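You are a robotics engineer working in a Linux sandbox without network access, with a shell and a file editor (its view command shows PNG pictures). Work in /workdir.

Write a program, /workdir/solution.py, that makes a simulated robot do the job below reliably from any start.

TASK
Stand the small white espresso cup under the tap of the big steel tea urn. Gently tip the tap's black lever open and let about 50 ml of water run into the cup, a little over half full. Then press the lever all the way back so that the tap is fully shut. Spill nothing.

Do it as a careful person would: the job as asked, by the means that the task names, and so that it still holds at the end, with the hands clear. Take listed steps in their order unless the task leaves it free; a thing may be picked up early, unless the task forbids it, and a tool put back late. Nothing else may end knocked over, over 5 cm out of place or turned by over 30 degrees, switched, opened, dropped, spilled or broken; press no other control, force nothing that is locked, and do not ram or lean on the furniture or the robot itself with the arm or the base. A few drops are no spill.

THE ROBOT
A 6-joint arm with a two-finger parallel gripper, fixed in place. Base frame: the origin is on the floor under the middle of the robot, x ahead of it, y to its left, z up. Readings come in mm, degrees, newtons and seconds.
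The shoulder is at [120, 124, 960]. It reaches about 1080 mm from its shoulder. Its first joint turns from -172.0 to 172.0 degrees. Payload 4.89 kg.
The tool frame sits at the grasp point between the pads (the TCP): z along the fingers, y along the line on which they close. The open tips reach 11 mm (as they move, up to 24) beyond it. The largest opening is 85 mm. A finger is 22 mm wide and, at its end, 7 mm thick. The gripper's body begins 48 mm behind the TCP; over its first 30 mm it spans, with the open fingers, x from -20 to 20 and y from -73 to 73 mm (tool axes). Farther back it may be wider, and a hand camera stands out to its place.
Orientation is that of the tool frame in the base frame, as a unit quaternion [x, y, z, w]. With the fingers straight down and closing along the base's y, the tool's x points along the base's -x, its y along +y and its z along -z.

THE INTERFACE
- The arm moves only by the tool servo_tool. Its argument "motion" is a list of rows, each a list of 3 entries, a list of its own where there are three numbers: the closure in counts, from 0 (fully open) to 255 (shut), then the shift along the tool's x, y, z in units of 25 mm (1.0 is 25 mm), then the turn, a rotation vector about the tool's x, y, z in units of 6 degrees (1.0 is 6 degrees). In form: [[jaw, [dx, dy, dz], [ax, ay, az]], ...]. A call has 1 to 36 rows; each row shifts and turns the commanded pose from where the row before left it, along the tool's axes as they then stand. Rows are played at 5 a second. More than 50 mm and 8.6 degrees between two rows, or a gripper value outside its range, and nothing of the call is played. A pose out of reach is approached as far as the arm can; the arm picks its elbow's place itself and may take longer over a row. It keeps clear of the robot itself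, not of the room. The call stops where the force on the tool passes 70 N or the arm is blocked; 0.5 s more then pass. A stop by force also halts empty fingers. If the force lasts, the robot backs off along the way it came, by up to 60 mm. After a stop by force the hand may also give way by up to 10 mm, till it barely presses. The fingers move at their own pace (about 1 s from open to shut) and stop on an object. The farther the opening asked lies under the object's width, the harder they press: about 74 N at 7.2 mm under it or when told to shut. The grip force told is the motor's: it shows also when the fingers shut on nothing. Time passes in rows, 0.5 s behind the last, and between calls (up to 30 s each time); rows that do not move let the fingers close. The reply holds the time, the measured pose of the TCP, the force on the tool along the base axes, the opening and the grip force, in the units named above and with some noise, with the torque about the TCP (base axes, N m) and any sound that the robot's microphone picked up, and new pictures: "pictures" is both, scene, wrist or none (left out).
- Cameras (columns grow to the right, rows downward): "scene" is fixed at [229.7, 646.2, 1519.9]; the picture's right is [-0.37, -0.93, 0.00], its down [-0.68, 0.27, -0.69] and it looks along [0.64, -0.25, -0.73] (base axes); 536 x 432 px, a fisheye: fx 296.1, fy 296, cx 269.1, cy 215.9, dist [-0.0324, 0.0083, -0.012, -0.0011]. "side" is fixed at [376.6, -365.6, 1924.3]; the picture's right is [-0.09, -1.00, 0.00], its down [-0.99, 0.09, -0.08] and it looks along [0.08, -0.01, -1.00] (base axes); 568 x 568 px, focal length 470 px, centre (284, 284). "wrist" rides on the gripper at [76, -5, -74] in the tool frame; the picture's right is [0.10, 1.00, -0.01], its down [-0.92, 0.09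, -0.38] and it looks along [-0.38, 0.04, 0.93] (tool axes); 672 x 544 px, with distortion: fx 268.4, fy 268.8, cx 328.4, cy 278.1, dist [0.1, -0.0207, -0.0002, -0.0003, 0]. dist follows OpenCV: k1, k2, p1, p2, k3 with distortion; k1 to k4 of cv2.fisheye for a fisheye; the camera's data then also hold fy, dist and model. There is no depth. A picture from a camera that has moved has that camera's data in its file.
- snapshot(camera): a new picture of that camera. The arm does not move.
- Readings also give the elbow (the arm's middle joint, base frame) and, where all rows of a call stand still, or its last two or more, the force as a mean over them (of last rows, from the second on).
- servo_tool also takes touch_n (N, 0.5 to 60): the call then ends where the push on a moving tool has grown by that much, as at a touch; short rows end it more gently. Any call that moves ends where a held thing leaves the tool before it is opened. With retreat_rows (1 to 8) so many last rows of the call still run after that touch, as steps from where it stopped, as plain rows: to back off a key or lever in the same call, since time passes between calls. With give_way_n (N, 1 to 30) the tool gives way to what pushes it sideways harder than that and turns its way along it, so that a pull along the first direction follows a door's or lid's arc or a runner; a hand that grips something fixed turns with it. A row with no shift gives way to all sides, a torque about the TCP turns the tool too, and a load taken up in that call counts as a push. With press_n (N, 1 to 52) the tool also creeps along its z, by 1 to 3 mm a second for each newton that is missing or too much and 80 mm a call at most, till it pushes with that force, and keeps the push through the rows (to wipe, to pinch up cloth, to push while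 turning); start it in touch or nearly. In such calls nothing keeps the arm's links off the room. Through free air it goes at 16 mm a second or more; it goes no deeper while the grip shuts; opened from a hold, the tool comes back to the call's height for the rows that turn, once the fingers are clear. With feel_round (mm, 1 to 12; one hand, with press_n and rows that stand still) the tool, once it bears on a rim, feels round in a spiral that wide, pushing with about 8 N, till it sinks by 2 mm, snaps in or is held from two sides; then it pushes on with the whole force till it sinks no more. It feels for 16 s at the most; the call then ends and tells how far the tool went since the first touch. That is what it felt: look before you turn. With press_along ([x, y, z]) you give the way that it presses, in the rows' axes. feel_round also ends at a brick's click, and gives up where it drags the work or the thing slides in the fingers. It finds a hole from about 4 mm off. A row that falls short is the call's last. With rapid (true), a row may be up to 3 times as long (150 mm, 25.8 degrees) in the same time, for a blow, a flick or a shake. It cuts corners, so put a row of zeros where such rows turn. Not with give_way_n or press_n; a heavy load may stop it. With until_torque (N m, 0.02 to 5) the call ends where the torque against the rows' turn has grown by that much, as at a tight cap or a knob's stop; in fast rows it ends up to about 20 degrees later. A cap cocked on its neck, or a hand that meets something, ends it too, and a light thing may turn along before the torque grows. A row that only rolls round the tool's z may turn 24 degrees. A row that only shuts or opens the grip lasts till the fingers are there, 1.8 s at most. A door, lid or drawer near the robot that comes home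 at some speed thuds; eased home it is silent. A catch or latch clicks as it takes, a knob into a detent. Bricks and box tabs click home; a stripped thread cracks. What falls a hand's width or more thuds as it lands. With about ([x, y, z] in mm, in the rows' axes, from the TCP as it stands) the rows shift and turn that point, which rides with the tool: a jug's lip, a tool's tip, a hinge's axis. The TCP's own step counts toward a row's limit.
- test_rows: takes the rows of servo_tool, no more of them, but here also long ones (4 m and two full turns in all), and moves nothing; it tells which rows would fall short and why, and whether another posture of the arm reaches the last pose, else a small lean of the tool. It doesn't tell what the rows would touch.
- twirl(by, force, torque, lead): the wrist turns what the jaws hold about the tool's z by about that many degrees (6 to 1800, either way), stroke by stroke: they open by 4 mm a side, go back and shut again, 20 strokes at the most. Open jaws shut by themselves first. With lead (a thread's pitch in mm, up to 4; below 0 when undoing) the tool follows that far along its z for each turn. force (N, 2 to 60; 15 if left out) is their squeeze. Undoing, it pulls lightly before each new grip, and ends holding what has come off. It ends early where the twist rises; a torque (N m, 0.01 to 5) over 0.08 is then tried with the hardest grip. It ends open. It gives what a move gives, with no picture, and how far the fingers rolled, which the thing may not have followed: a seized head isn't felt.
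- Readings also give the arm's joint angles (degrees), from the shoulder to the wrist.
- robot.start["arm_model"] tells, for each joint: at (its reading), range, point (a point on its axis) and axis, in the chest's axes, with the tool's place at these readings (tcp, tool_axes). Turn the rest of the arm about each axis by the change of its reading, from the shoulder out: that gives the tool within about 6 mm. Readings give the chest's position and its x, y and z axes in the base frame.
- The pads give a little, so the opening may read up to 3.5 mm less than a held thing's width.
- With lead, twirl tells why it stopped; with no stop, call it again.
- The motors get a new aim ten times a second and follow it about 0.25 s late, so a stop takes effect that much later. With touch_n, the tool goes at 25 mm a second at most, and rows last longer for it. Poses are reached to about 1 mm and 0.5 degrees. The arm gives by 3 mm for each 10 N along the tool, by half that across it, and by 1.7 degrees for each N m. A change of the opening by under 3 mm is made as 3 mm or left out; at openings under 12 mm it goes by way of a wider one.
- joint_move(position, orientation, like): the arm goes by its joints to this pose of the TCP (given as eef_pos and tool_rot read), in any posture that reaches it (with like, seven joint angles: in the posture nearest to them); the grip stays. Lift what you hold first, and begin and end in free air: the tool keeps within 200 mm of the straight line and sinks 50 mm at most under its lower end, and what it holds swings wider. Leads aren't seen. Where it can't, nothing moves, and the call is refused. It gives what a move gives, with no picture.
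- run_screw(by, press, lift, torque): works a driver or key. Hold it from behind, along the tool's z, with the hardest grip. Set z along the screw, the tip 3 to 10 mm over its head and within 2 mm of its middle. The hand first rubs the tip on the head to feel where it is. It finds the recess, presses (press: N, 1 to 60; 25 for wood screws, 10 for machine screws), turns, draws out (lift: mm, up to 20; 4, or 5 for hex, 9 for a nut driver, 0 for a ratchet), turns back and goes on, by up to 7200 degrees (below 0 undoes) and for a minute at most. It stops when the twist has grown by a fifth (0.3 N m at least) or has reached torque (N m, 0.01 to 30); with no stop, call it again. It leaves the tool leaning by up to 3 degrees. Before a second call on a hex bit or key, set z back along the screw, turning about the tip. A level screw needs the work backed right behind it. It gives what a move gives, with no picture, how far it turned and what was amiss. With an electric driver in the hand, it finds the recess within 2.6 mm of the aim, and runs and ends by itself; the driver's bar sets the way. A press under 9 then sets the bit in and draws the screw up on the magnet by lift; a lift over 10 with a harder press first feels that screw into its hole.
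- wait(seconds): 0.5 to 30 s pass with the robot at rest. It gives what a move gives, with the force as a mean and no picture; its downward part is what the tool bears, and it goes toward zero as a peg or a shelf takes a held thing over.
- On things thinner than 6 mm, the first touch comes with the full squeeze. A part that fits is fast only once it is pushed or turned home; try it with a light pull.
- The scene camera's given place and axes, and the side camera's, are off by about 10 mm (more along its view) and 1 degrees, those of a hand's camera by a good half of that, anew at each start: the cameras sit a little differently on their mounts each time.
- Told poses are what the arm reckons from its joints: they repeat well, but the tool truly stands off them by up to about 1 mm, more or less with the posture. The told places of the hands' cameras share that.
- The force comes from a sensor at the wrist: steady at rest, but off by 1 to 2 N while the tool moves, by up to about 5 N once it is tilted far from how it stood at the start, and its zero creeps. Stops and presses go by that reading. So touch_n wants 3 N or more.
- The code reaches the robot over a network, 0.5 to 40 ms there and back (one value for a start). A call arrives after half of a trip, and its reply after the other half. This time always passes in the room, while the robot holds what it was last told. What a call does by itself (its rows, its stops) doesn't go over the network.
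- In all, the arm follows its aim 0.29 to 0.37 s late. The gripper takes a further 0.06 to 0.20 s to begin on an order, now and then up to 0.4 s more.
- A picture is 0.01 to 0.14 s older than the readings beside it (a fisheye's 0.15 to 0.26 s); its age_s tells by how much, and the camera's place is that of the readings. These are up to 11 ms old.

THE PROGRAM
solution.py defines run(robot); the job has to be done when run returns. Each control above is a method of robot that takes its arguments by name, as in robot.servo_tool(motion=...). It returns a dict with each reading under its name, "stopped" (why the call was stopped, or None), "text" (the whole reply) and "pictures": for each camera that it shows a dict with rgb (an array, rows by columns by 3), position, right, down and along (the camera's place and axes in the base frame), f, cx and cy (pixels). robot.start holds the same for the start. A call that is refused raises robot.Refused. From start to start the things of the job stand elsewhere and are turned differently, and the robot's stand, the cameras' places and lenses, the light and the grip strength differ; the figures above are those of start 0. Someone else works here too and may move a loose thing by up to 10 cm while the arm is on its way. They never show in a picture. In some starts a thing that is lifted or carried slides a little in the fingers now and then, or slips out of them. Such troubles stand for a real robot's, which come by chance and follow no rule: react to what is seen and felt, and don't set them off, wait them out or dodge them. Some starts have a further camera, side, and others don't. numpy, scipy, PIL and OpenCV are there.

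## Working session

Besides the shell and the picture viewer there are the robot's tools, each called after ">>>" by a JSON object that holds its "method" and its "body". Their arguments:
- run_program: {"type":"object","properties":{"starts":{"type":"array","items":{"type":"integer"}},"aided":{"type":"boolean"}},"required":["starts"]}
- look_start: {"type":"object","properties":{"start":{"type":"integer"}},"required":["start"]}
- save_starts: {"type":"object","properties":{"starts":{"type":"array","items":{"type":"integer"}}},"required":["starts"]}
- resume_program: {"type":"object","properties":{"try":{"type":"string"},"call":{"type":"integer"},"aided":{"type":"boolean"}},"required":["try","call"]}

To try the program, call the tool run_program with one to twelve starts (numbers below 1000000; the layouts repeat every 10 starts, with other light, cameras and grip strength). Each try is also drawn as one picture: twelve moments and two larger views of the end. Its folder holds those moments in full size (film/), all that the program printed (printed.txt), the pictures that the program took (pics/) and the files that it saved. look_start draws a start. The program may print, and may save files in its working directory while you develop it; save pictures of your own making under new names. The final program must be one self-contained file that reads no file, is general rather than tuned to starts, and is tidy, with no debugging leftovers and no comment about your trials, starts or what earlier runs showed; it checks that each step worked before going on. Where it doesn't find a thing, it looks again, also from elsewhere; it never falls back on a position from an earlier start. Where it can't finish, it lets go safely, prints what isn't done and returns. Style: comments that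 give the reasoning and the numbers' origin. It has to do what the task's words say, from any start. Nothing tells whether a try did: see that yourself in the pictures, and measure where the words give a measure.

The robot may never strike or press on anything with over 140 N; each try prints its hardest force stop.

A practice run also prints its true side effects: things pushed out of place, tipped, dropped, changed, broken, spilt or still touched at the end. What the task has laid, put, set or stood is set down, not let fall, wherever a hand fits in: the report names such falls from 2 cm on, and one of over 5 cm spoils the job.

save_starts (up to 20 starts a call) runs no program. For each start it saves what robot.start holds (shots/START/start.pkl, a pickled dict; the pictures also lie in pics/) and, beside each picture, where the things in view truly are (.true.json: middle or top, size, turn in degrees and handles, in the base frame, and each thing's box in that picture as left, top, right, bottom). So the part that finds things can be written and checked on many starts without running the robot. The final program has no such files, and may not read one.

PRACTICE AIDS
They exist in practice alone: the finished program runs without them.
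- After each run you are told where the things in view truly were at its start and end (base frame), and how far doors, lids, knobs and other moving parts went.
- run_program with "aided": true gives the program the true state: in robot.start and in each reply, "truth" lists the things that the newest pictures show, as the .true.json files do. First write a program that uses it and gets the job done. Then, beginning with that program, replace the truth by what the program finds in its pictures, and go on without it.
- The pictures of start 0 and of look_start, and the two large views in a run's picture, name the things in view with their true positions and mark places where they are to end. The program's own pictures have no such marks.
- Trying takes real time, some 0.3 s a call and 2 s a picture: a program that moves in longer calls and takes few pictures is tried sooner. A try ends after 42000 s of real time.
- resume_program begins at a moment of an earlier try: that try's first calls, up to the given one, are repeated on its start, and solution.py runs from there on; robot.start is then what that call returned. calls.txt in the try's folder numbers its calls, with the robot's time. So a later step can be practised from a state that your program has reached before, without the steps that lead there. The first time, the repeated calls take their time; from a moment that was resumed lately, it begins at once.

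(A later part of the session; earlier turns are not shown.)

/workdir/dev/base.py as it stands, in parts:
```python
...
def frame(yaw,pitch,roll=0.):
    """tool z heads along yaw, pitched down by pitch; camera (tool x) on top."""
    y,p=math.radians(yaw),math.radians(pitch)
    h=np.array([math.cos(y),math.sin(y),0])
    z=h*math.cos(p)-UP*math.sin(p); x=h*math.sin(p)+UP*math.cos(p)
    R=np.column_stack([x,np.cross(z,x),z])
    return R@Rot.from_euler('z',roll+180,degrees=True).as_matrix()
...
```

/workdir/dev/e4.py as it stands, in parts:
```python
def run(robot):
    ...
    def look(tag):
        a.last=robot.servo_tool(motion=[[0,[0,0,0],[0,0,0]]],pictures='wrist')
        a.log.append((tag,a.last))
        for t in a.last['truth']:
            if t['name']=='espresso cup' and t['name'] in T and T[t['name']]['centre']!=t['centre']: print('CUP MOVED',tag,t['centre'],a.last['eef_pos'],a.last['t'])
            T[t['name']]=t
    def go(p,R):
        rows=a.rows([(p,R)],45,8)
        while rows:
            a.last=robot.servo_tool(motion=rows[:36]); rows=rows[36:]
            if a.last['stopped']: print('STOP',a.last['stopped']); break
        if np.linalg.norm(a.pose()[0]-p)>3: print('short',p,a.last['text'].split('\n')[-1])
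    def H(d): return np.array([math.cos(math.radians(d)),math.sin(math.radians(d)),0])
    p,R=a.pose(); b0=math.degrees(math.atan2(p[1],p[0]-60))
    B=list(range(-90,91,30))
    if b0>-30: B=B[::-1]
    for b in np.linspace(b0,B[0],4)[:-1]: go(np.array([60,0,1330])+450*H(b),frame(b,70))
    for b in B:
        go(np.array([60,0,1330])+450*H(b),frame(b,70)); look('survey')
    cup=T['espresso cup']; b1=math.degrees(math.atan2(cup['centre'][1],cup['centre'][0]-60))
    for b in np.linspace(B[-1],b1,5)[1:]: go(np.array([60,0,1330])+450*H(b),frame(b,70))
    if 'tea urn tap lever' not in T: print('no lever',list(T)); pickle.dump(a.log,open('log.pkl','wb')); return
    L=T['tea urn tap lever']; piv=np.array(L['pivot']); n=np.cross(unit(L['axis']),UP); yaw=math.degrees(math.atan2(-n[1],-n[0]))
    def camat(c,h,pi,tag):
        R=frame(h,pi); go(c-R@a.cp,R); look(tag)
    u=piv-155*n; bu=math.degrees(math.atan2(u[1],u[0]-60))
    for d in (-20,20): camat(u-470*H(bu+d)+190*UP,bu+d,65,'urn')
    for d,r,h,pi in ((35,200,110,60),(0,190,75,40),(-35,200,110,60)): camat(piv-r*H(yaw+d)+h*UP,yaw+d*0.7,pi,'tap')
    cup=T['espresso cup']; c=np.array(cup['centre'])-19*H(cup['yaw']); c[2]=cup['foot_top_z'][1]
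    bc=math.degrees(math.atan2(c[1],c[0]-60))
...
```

View /workdir/runs/007_start2/film.png

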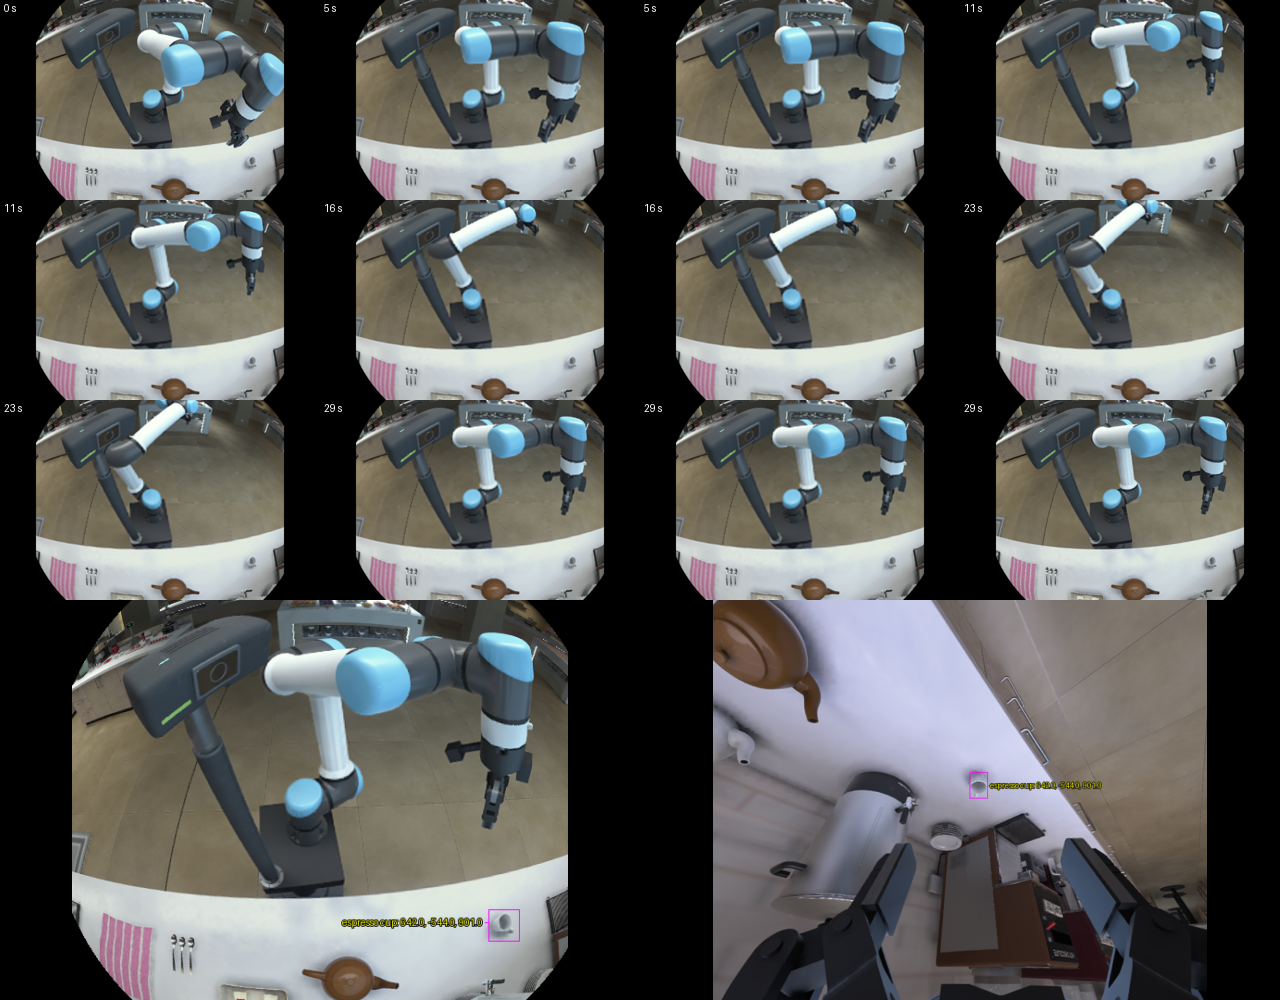

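```bash
cd /workdir; python3 - <<'E'
s=open('dev/e4.py').read()
old=s[s.index("    B=list(range"):s.index("    if 'tea urn tap lever' not in T")]
new='''    B=[(-60,-75),(-45,-45),(-20,-25),(5,5),(30,30),(55,70)]
    if b0>0: B=B[::-1]
    r0=math.hypot(p[1],p[0]-60)
    if b0<-60:
        for b in np.linspace(b0,-60,4)[1:]: go(np.array([60,0,p[2]])+r0*H(b),frame(0,90))
    else: go(np.array([60,0,1330])+470*H((b0+B[0][0])/2),frame(0,80))
    for b,h in B:
        go(np.array([60,0,1330])+470*H(b),frame(h,70)); look('survey')
    cup=T['espresso cup']; b1=-55 if cup['centre'][1]<-100 else 0
    for b in np.linspace(B[-1][0],b1,4)[1:]: go(np.array([60,0,1330])+470*H(b),frame(b,70))
    go(np.array([60,0,1180])+(600 if b1 else 520)*H(b1),frame(b1,70)); look('near')
'''
s=s.replace(old,new).replace("print('short',p,a.last['text'].split('\\n')[-1])","print('short',p.round())")
open('dev/e4.py','w').write(s)
E
cat dev/base.py dev/e4.py > solution.py
```

```text
(no output)
```

>>> {"method": "run_program", "body": {"starts": [20,1,2,3,14,5,16,7,8,9,13,15], "aided": true}}

```text
start 20: the program ran to its end; ended at 48 s after 34 calls; force stops 0; side effects: none; picture: runs/008_start20/film.png
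truly, at the start (base frame, mm): espresso cup middle [547.0, -543.0, 910.0], turned 75.0 degrees; tea urn tap lever middle [490.0, -666.0, 1053.0], turned to 0.0 degrees (shut 0.0, open 60.0); teapot lid middle [249.0, -589.0, 1010.0], turned -154.0 degrees; teapot middle [252.0, -587.0, 941.0], turned -154.0 degrees
truly, at the end (base frame, mm): espresso cup middle [547.0, -543.0, 910.0], turned 75.0 degrees; tea urn tap lever middle [490.0, -666.0, 1053.0], turned to 0.0 degrees (shut 0.0, open 60.0); tea urn heat dial middle [557.0, -699.0, 933.0], turned to 180.0 degrees (shut 180.0, open 0.0); tea urn middle [517.0, -791.0, 1075.0], turned -168.0 degrees; urn lid middle [522.0, -816.0, 1282.0], turned -168.0 degrees; teapot lid middle [249.0, -589.0, 1010.0], turned -154.0 degrees; teapot middle [252.0, -587.0, 941.0], turned -154.0 degrees; saucer middle [798.0, -828.0, 947.0], turned 27.0 degrees; saucer middle [798.0, -828.0, 936.0], turned 27.0 degrees; saucer middle [798.0, -828.0, 925.0], turned 27.0 degrees; saucer middle [798.0, -828.0, 915.0], turned 27.0 degrees; saucer middle [798.0, -828.0, 904.0], turned 27.0 degrees; saucer middle [798.0, -828.0, 893.0], turned 27.0 degrees
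truly, parts that move: tea urn tap lever turns from 0 (shut) to 60 (open) degrees: 0 at the start, 0 to 0 on the way, 0 at the end; tea urn heat dial turns from 180 (shut) to 0 (open) degrees: 180 at the start, 180 to 180 on the way, 180 at the end; hot chocolate machine mains switch turns from 0 (shut) to 50 (open) degrees: -0 at the start, -0 to -0 on the way, -0 at the end

start 1: the program ran to its end; ended at 50 s after 36 calls; force stops 0; side effects: none; picture: runs/008_start1/film.png
truly, at the start (base frame, mm): espresso cup middle [403.0, -411.0, 933.0], turned -138.0 degrees; teapot lid middle [141.0, -644.0, 1036.0], turned 160.0 degrees; teapot middle [144.0, -645.0, 965.0], turned 160.0 degrees; tea bag middle [-97.0, -621.0, 913.0]; tea bag middle [-188.0, -611.0, 913.0]; tea bag middle [-106.0, -702.0, 913.0]; tea box middle [-151.0, -696.0, 925.0], turned 174.0 degrees; tea bag middle [-197.0, -691.0, 913.0]; teapot lid middle [156.0, -842.0, 1036.0], turned -122.0 degrees
truly, at the end (base frame, mm): espresso cup middle [403.0, -411.0, 933.0], turned -138.0 degrees; tea urn tap lever middle [367.0, -729.0, 1081.0], turned to 0.0 degrees (shut 0.0, open 60.0); tea urn heat dial middle [444.0, -716.0, 957.0], turned to 180.0 degrees (shut 180.0, open 0.0); teapot lid middle [141.0, -644.0, 1036.0], turned 160.0 degrees; teapot middle [144.0, -645.0, 965.0], turned 160.0 degrees; tea urn middle [464.0, -819.0, 1104.0], turned -133.0 degrees
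truly, parts that move: tea urn tap lever turns from 0 (shut) to 60 (open) degrees: 0 at the start, 0 to 0 on the way, 0 at the end; tea urn heat dial turns from 180 (shut) to 0 (open) degrees: 180 at the start, 180 to 180 on the way, 180 at the end

start 2: the program ran to its end; ended at 49 s after 34 calls; force stops 0; side effects: none; picture: runs/008_start2/film.png
truly, at the start (base frame, mm): espresso cup middle [642.0, -544.0, 901.0], turned -51.0 degrees; teapot lid middle [104.0, -549.0, 1001.0], turned 159.0 degrees; tea urn tap lever middle [473.0, -683.0, 1044.0], turned to 0.0 degrees (shut 0.0, open 60.0); teapot middle [107.0, -550.0, 932.0], turned 159.0 degrees
truly, at the end (base frame, mm): espresso cup middle [642.0, -544.0, 901.0], turned -51.0 degrees; tea urn tap lever middle [473.0, -683.0, 1044.0], turned to 0.0 degrees (shut 0.0, open 60.0); tea urn heat dial middle [518.0, -743.0, 924.0], turned to 180.0 degrees (shut 180.0, open 0.0); tea urn middle [440.0, -806.0, 1066.0], turned 165.0 degrees; saucer middle [762.0, -872.0, 938.0], turned 54.0 degrees; saucer middle [762.0, -872.0, 927.0], turned 54.0 degrees; saucer middle [762.0, -872.0, 916.0], turned 54.0 degrees; saucer middle [762.0, -872.0, 906.0], turned 54.0 degrees; saucer middle [762.0, -872.0, 895.0], turned 54.0 degrees; urn lid middle [433.0, -831.0, 1273.0], turned 165.0 degrees; saucer middle [762.0, -872.0, 884.0], turned 54.0 degrees
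truly, parts that move: tea urn tap lever turns from 0 (shut) to 60 (open) degrees: 0 at the start, 0 to 0 on the way, 0 at the end; tea urn heat dial turns from 180 (shut) to 0 (open) degrees: 180 at the start, 180 to 180 on the way, 180 at the end; half cup button slides from 0 (shut) to 4 (open) mm: -0 at the start, -0 to -0 on the way, -0 at the end; tea top drawer slides from 0 (shut) to 392 (open) mm: 0 at the start, 0 to 0 on the way, 0 at the end

start 3: the program ran to its end; ended at 52 s after 36 calls; force stops 0; side effects: none; picture: runs/008_start3/film.png
truly, at the start (base frame, mm): espresso cup middle [432.0, -300.0, 945.0], turned 39.0 degrees; teapot lid middle [242.0, -588.0, 1049.0], turned 156.0 degrees; teapot middle [245.0, -590.0, 978.0], turned 156.0 degrees; tea bag middle [10.0, -638.0, 925.0]; tea bag middle [18.0, -720.0, 925.0]; tea bag middle [-82.0, -647.0, 925.0]; tea box middle [-28.0, -724.0, 937.0], turned -174.0 degrees; teapot lid middle [308.0, -825.0, 1049.0], turned -106.0 degrees
truly, at the end (base frame, mm): espresso cup middle [432.0, -300.0, 945.0], turned 39.0 degrees; tea urn tap lever middle [555.0, -605.0, 1094.0], turned to 0.0 degrees (shut 0.0, open 60.0); teapot lid middle [242.0, -588.0, 1049.0], turned 156.0 degrees; teapot middle [245.0, -590.0, 978.0], turned 156.0 degrees; tea urn heat dial middle [633.0, -608.0, 969.0], turned to 180.0 degrees (shut 180.0, open 0.0)
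truly, parts that move: tea urn tap lever turns from 0 (shut) to 60 (open) degrees: 0 at the start, 0 to 0 on the way, 0 at the end; tea urn heat dial turns from 180 (shut) to 0 (open) degrees: 180 at the start, 180 to 180 on the way, 180 at the end

start 14: the program ran to its end; ended at 51 s after 36 calls; force stops 0; side effects: none; picture: runs/008_start14/film.png
truly, at the start (base frame, mm): espresso cup middle [803.0, -338.0, 926.0], turned 58.0 degrees; teapot lid middle [183.0, -589.0, 1028.0], turned 165.0 degrees; teapot middle [186.0, -590.0, 958.0], turned 165.0 degrees; tea bag middle [-3.0, -660.0, 907.0]; tea bag middle [-93.0, -668.0, 907.0]; tea bag middle [4.0, -739.0, 907.0]; teapot lid middle [244.0, -832.0, 1028.0], turned -110.0 degrees; tea box middle [-41.0, -743.0, 919.0], turned -175.0 degrees
truly, at the end (base frame, mm): espresso cup middle [803.0, -338.0, 926.0], turned 58.0 degrees; tea urn heat dial middle [593.0, -643.0, 950.0], turned to 180.0 degrees (shut 180.0, open 0.0); saucer middle [915.0, -718.0, 964.0], turned 41.0 degrees; tea urn tap lever middle [517.0, -632.0, 1072.0], turned to 0.0 degrees (shut 0.0, open 60.0); saucer middle [915.0, -718.0, 953.0], turned 41.0 degrees; saucer middle [915.0, -718.0, 942.0], turned 41.0 degrees; saucer middle [915.0, -718.0, 931.0], turned 41.0 degrees; tea top drawer middle [836.0, -441.0, 696.0], slid to 0.0 (shut 0.0, open 400.0); saucer middle [915.0, -718.0, 920.0], turned 41.0 degrees; saucer middle [915.0, -718.0, 909.0], turned 41.0 degrees
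truly, parts that move: tea urn tap lever turns from 0 (shut) to 60 (open) degrees: 0 at the start, 0 to 0 on the way, 0 at the end; tea urn heat dial turns from 180 (shut) to 0 (open) degrees: 180 at the start, 180 to 180 on the way, 180 at the end; tea top drawer slides from 0 (shut) to 400 (open) mm: 0 at the start, 0 to 0 on the way, 0 at the end

start 5: the program ran to its end; ended at 52 s after 36 calls; force stops 0; side effects: none; picture: runs/008_start5/film.png
truly, at the start (base frame, mm): espresso cup middle [449.0, -478.0, 946.0], turned -43.0 degrees; teapot lid middle [80.0, -654.0, 1050.0], turned 156.0 degrees; teapot middle [84.0, -656.0, 978.0], turned 156.0 degrees; tea bag middle [-148.0, -694.0, 925.0]; tea bag middle [-241.0, -690.0, 925.0]; tea bag middle [-152.0, -777.0, 925.0]; tea box middle [-198.0, -774.0, 938.0], turned 177.0 degrees; teapot lid middle [86.0, -898.0, 1050.0], turned -88.0 degrees; tea bag middle [-244.0, -772.0, 925.0]; teapot middle [86.0, -895.0, 978.0], turned -88.0 degrees; tea bag middle [-155.0, -859.0, 925.0]
truly, at the end (base frame, mm): espresso cup middle [449.0, -478.0, 946.0], turned -43.0 degrees; tea urn tap lever middle [523.0, -756.0, 1095.0], turned to 0.0 degrees (shut 0.0, open 60.0); tea urn heat dial middle [538.0, -833.0, 970.0], turned to 180.0 degrees (shut 180.0, open 0.0); teapot lid middle [80.0, -654.0, 1050.0], turned 156.0 degrees; tea urn middle [435.0, -857.0, 1118.0], turned 139.0 degrees; teapot middle [84.0, -656.0, 978.0], turned 156.0 degrees; urn lid middle [417.0, -877.0, 1336.0], turned 139.0 degrees
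truly, parts that move: tea urn tap lever turns from 0 (shut) to 60 (open) degrees: 0 at the start, 0 to 0 on the way, 0 at the end; tea urn heat dial turns from 180 (shut) to 0 (open) degrees: 180 at the start, 180 to 180 on the way, 180 at the end; hot chocolate machine mains switch turns from 0 (shut) to 50 (open) degrees: -0 at the start, -0 to -0 on the way, -0 at the end
short [ 622. -755. 1153.]

start 16: the program ran to its end; ended at 46 s after 34 calls; force stops 0; side effects: none; picture: runs/008_start16/film.png
truly, at the start (base frame, mm): espresso cup middle [604.0, 32.0, 919.0], turned 73.0 degrees; tea urn tap lever middle [718.0, 64.0, 1064.0], turned to 0.0 degrees (shut 0.0, open 60.0); urn lid middle [819.0, -54.0, 1298.0], turned -139.0 degrees; teapot lid middle [539.0, -320.0, 1020.0], turned -7.0 degrees
truly, at the end (base frame, mm): espresso cup middle [604.0, 32.0, 919.0], turned 73.0 degrees; tea urn tap lever middle [718.0, 64.0, 1064.0], turned to 0.0 degrees (shut 0.0, open 60.0); tea urn heat dial middle [794.0, 68.0, 942.0], turned to 180.0 degrees (shut 180.0, open 0.0); tea urn middle [803.0, -35.0, 1087.0], turned -139.0 degrees; urn lid middle [819.0, -54.0, 1298.0], turned -139.0 degrees; teapot lid middle [539.0, -320.0, 1020.0], turned -7.0 degrees; teapot middle [535.0, -320.0, 951.0], turned -7.0 degrees; saucer middle [933.0, 241.0, 957.0], turned 80.0 degrees; saucer middle [933.0, 241.0, 946.0], turned 80.0 degrees; saucer middle [933.0, 241.0, 935.0], turned 80.0 degrees; saucer middle [933.0, 241.0, 924.0], turned 80.0 degrees; saucer middle [933.0, 241.0, 913.0], turned 80.0 degrees; saucer middle [933.0, 241.0, 902.0], turned 80.0 degrees
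truly, parts that move: tea urn tap lever turns from 0 (shut) to 60 (open) degrees: 0 at the start, 0 to 0 on the way, 0 at the end; hot chocolate machine mains switch turns from 0 (shut) to 50 (open) degrees: -0 at the start, -0 to -0 on the way, -0 at the end; half cup button slides from 0 (shut) to 4 (open) mm: -0 at the start, -0 to -0 on the way, -0 at the end; hot chocolate button slides from 0 (shut) to 4 (open) mm: -0 at the start, -0 to -0 on the way, -0 at the end; tea urn heat dial turns from 180 (shut) to 0 (open) degrees: 180 at the start, 180 to 180 on the way, 180 at the end; tea top drawer slides from 0 (shut) to 400 (open) mm: 0 at the start, 0 to 0 on the way, 0 at the end

start 7: the program ran to its end; ended at 51 s after 36 calls; force stops 0; side effects: none; picture: runs/008_start7/film.png
truly, at the start (base frame, mm): espresso cup middle [329.0, -484.0, 910.0], turned 69.0 degrees; teapot lid middle [126.0, -545.0, 1009.0], turned -100.0 degrees; teapot middle [126.0, -542.0, 941.0], turned -100.0 degrees; tea urn tap lever middle [472.0, -681.0, 1052.0], turned to 0.0 degrees (shut 0.0, open 60.0)
truly, at the end (base frame, mm): espresso cup middle [329.0, -484.0, 910.0], turned 69.0 degrees; teapot lid middle [126.0, -545.0, 1009.0], turned -100.0 degrees; tea urn tap lever middle [472.0, -681.0, 1052.0], turned to 0.0 degrees (shut 0.0, open 60.0); teapot middle [126.0, -542.0, 941.0], turned -100.0 degrees; tea urn heat dial middle [507.0, -746.0, 933.0], turned to 180.0 degrees (shut 180.0, open 0.0); tea urn middle [420.0, -797.0, 1074.0], turned 156.0 degrees; urn lid middle [410.0, -820.0, 1281.0], turned 156.0 degrees
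truly, parts that move: tea urn tap lever turns from 0 (shut) to 60 (open) degrees: 0 at the start, 0 to 0 on the way, 0 at the end; tea urn heat dial turns from 180 (shut) to 0 (open) degrees: 180 at the start, 180 to 180 on the way, 180 at the end; hot chocolate machine mains switch turns from 0 (shut) to 50 (open) degrees: -0 at the start, -0 to -0 on the way, -0 at the end

start 8: the program ran to its end; ended at 47 s after 34 calls; force stops 0; side effects: none; picture: runs/008_start8/film.png
truly, at the start (base frame, mm): espresso cup middle [673.0, -382.0, 911.0], turned 137.0 degrees; teapot lid middle [252.0, -561.0, 1011.0], turned -146.0 degrees
truly, at the end (base frame, mm): espresso cup middle [673.0, -382.0, 911.0], turned 137.0 degrees; tea urn tap lever middle [518.0, -664.0, 1054.0], turned to 0.0 degrees (shut 0.0, open 60.0); tea urn heat dial middle [593.0, -671.0, 934.0], turned to 180.0 degrees (shut 180.0, open 0.0); hot chocolate machine mains switch middle [1042.0, -448.0, 1285.0], turned to -0.0 degrees (shut 0.0, open 50.0); saucer middle [866.0, -732.0, 948.0], turned 60.0 degrees; saucer middle [866.0, -732.0, 937.0], turned 60.0 degrees; saucer middle [866.0, -732.0, 927.0], turned 60.0 degrees; saucer middle [866.0, -732.0, 916.0], turned 60.0 degrees; half cup button middle [1089.0, -454.0, 1227.0], slid to -0.0 (shut 0.0, open 4.0); saucer middle [866.0, -732.0, 905.0], turned 60.0 degrees; saucer middle [866.0, -732.0, 894.0], turned 60.0 degrees; tea urn middle [586.0, -772.0, 1076.0], turned -148.0 degrees; tea top drawer middle [832.0, -473.0, 686.0], slid to 0.0 (shut 0.0, open 392.0); urn lid middle [600.0, -793.0, 1283.0], turned -148.0 degrees
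truly, parts that move: tea urn tap lever turns from 0 (shut) to 60 (open) degrees: 0 at the start, 0 to 0 on the way, 0 at the end; tea urn heat dial turns from 180 (shut) to 0 (open) degrees: 180 at the start, 180 to 180 on the way, 180 at the end; hot chocolate machine mains switch turns from 0 (shut) to 50 (open) degrees: -0 at the start, -0 to -0 on the way, -0 at the end; half cup button slides from 0 (shut) to 4 (open) mm: -0 at the start, -0 to -0 on the way, -0 at the end; tea top drawer slides from 0 (shut) to 392 (open) mm: 0 at the start, 0 to 0 on the way, 0 at the end

start 9: the program ran to its end; ended at 49 s after 36 calls; force stops 0; side effects: none; picture: runs/008_start9/film.png
truly, at the start (base frame, mm): espresso cup middle [290.0, -399.0, 924.0], turned 28.0 degrees; teapot lid middle [171.0, -556.0, 1025.0], turned -154.0 degrees; teapot middle [174.0, -554.0, 955.0], turned -154.0 degrees; tea bag middle [-109.0, -626.0, 904.0]; tea bag middle [-117.0, -705.0, 904.0]; tea urn tap lever middle [369.0, -714.0, 1069.0], turned to 0.0 degrees (shut 0.0, open 60.0); tea bag middle [-198.0, -616.0, 904.0]; teapot lid middle [123.0, -889.0, 1025.0], turned -179.0 degrees; tea box middle [-162.0, -700.0, 916.0], turned 174.0 degrees
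truly, at the end (base frame, mm): espresso cup middle [290.0, -399.0, 924.0], turned 28.0 degrees; teapot lid middle [171.0, -556.0, 1025.0], turned -154.0 degrees; teapot middle [174.0, -554.0, 955.0], turned -154.0 degrees; tea urn tap lever middle [369.0, -714.0, 1069.0], turned to 0.0 degrees (shut 0.0, open 60.0); tea urn heat dial middle [446.0, -716.0, 947.0], turned to 180.0 degrees (shut 180.0, open 0.0)
truly, parts that move: tea urn tap lever turns from 0 (shut) to 60 (open) degrees: 0 at the start, 0 to 0 on the way, 0 at the end; tea urn heat dial turns from 180 (shut) to 0 (open) degrees: 180 at the start, 180 to 180 on the way, 180 at the end

start 13: the program ran to its end; ended at 50 s after 34 calls; force stops 0; side effects: none; picture: runs/008_start13/film.png
truly, at the start (base frame, mm): espresso cup middle [432.0, -300.0, 945.0], turned 39.0 degrees
truly, at the end (base frame, mm): espresso cup middle [432.0, -300.0, 945.0], turned 39.0 degrees; tea urn tap lever middle [555.0, -605.0, 1094.0], turned to 0.0 degrees (shut 0.0, open 60.0); teapot lid middle [242.0, -588.0, 1049.0], turned 156.0 degrees; teapot middle [245.0, -590.0, 978.0], turned 156.0 degrees; tea urn heat dial middle [633.0, -608.0, 969.0], turned to 180.0 degrees (shut 180.0, open 0.0)
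truly, parts that move: tea urn tap lever turns from 0 (shut) to 60 (open) degrees: 0 at the start, 0 to 0 on the way, 0 at the end; tea urn heat dial turns from 180 (shut) to 0 (open) degrees: 180 at the start, 180 to 180 on the way, 180 at the end

start 15: the program ran to its end; ended at 48 s after 34 calls; force stops 0; side effects: none; picture: runs/008_start15/film.png
truly, at the start (base frame, mm): espresso cup middle [449.0, -478.0, 946.0], turned -43.0 degrees
truly, at the end (base frame, mm): espresso cup middle [449.0, -478.0, 946.0], turned -43.0 degrees; tea urn tap lever middle [523.0, -756.0, 1095.0], turned to 0.0 degrees (shut 0.0, open 60.0); tea urn heat dial middle [538.0, -833.0, 970.0], turned to 180.0 degrees (shut 180.0, open 0.0); teapot lid middle [80.0, -654.0, 1050.0], turned 156.0 degrees; tea urn middle [435.0, -857.0, 1118.0], turned 139.0 degrees; teapot middle [84.0, -656.0, 978.0], turned 156.0 degrees; urn lid middle [417.0, -877.0, 1336.0], turned 139.0 degrees
truly, parts that move: tea urn tap lever turns from 0 (shut) to 60 (open) degrees: 0 at the start, 0 to 0 on the way, 0 at the end; tea urn heat dial turns from 180 (shut) to 0 (open) degrees: 180 at the start, 180 to 180 on the way, 180 at the end
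short [ 622. -746. 1150.]
```

```bash
cd /workdir
cat > dev/data.py <<'E'
import pickle,glob,math,re,os
import numpy as np
def H(d): return np.array([math.cos(math.radians(d)),math.sin(math.radians(d)),0])
def runs(pat='runs/008_start*'):
    return sorted(glob.glob(pat),key=lambda d:int(d.split('start')[-1]))
def layouts():
    if os.path.exists('dev/layouts.pkl'): return pickle.load(open('dev/layouts.pkl','rb'))
    out={}
    for d in runs():
        k=int(d.split('start')[-1])%10; T=out.setdefault(k,{'all':{}})
        for tag,r in pickle.load(open(d+'/log.pkl','rb')):
            for t in r['truth']:
                T['all'][(t['name'],tuple(np.round(np.array(t['centre'])/8)))]=t
                if t['name']=='espresso cup':
                    c=np.array(t['centre'])-(t['size'][0]-t['size'][1])/2*H(t['yaw']); c[2]=t['foot_top_z'][1]
                    T.update(cup=c,handle=t['yaw'],z0=t['foot_top_z'][0],cupr=t['size'][1]/2)
                if t['name']=='tea urn tap lever':
                    n=np.cross(t['axis'],[0,0,1]); T.update(pivot=np.array(t['pivot']),out=math.degrees(math.atan2(n[1],n[0])))
        T['s']=(T['pivot'][2]-T['z0'])/148; T['urn']=T['pivot']-156*T['s']*H(T['out'])
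    pickle.dump(out,open('dev/layouts.pkl','wb')); return out
if __name__=='__main__':
    np.set_printoptions(precision=1,suppress=True)
    for k,T in sorted(layouts().items()): print(k,{a:(round(b,3) if isinstance(b,float) else b) for a,b in T.items() if a!='all'})
E
python3 dev/data.py
cat > dev/show.py <<'E'
import pickle,sys,cv2,numpy as np
def grid(ims,cols,out='dev/m.png'):
    ims=list(ims)
    while len(ims)%cols: ims.append(ims[0]*0)
    cv2.imwrite(out,np.vstack([np.hstack(ims[i:i+cols]) for i in range(0,len(ims),cols)]))
if __name__=='__main__':
    ims=[]; idx=list(map(int,sys.argv[1].split(','))); sc=float(sys.argv[2]); cols=int(sys.argv[3])
    for d in sys.argv[4:]:
        L=pickle.load(open(d+'/log.pkl','rb'))
        for k in idx:
            tag,r=L[k]
            im=cv2.resize(r['pictures']['wrist']['rgb'][::-1,::-1,::-1],None,fx=sc,fy=sc,interpolation=cv2.INTER_AREA)
            cv2.putText(im,f"{d[-8:]} {k} {tag}",(3,15),0,0.5,(0,0,255)); ims.append(im)
    grid(ims,cols)
E
python3 dev/show.py 7,9,10,12,14 0.58 5 runs/008_start{1,3,16,9,15}
```

```text
0 {'cup': array([ 542.1, -561.4,  938. ]), 'handle': 75.0, 'z0': 883.0, 'cupr': 29.5, 'pivot': array([ 490., -666., 1028.]), 'out': 102.095, 's': np.float64(0.98), 'urn': array([ 522. , -815.4, 1028. ])}
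1 {'cup': array([ 417.9, -397.6,  962. ]), 'handle': -138.0, 'z0': 905.0, 'cupr': 30.5, 'pivot': array([ 367., -729., 1055.]), 'out': 137.031, 's': np.float64(1.014), 'urn': array([ 482.7, -836.8, 1055. ])}
2 {'cup': array([ 630. , -529.2,  929. ]), 'handle': -51.0, 'z0': 874.0, 'cupr': 29.5, 'pivot': array([ 473., -683., 1019.]), 'out': 74.995, 's': np.float64(0.98), 'urn': array([ 433.4, -830.6, 1019. ])}
3 {'cup': array([ 416.5, -312.6,  974. ]), 'handle': 39.0, 'z0': 917.0, 'cupr': 31.0, 'pivot': array([ 555., -605., 1069.]), 'out': 125.605, 's': np.float64(1.027), 'urn': array([ 648.3, -735.3, 1069. ])}
4 {'cup': array([ 792.7, -354.5,  954. ]), 'handle': 58.0, 'z0': 899.0, 'cupr': 30.0, 'pivot': array([ 517., -632., 1047.]), 'out': 119.389, 's': np.float64(1.0), 'urn': array([ 593.6, -767.9, 1047. ])}
5 {'cup': array([ 434.4, -464.4,  974. ]), 'handle': -43.0, 'z0': 917.0, 'cupr': 31.0, 'pivot': array([ 523., -756., 1069.]), 'out': 48.652, 's': np.float64(1.027), 'urn': array([ 417.2, -876.3, 1069. ])}
6 {'cup': array([598.3,  13.4, 947. ]), 'handle': 73.0, 'z0': 891.0, 'cupr': 30.0, 'pivot': array([ 718.,   64., 1039.]), 'out': 130.539, 's': np.float64(1.0), 'urn': array([ 819.4,  -54.6, 1039. ])}
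7 {'cup': array([ 322.2, -501.7,  937. ]), 'handle': 69.0, 'z0': 883.0, 'cupr': 29.5, 'pivot': array([ 472., -681., 1028.]), 'out': 65.746, 's': np.float64(0.98), 'urn': array([ 409.2, -820.3, 1028. ])}
8 {'cup': array([ 686.9, -395. ,  939. ]), 'handle': 137.0, 'z0': 884.0, 'cupr': 29.5, 'pivot': array([ 518., -664., 1029.]), 'out': 121.945, 's': np.float64(0.98), 'urn': array([ 598.9, -793.7, 1029. ])}
9 {'cup': array([ 272.8, -408.2,  952. ]), 'handle': 28.0, 'z0': 896.0, 'cupr': 30.0, 'pivot': array([ 369., -714., 1044.]), 'out': 126.069, 's': np.float64(1.0), 'urn': array([ 460.8, -840.1, 1044. ])}
```

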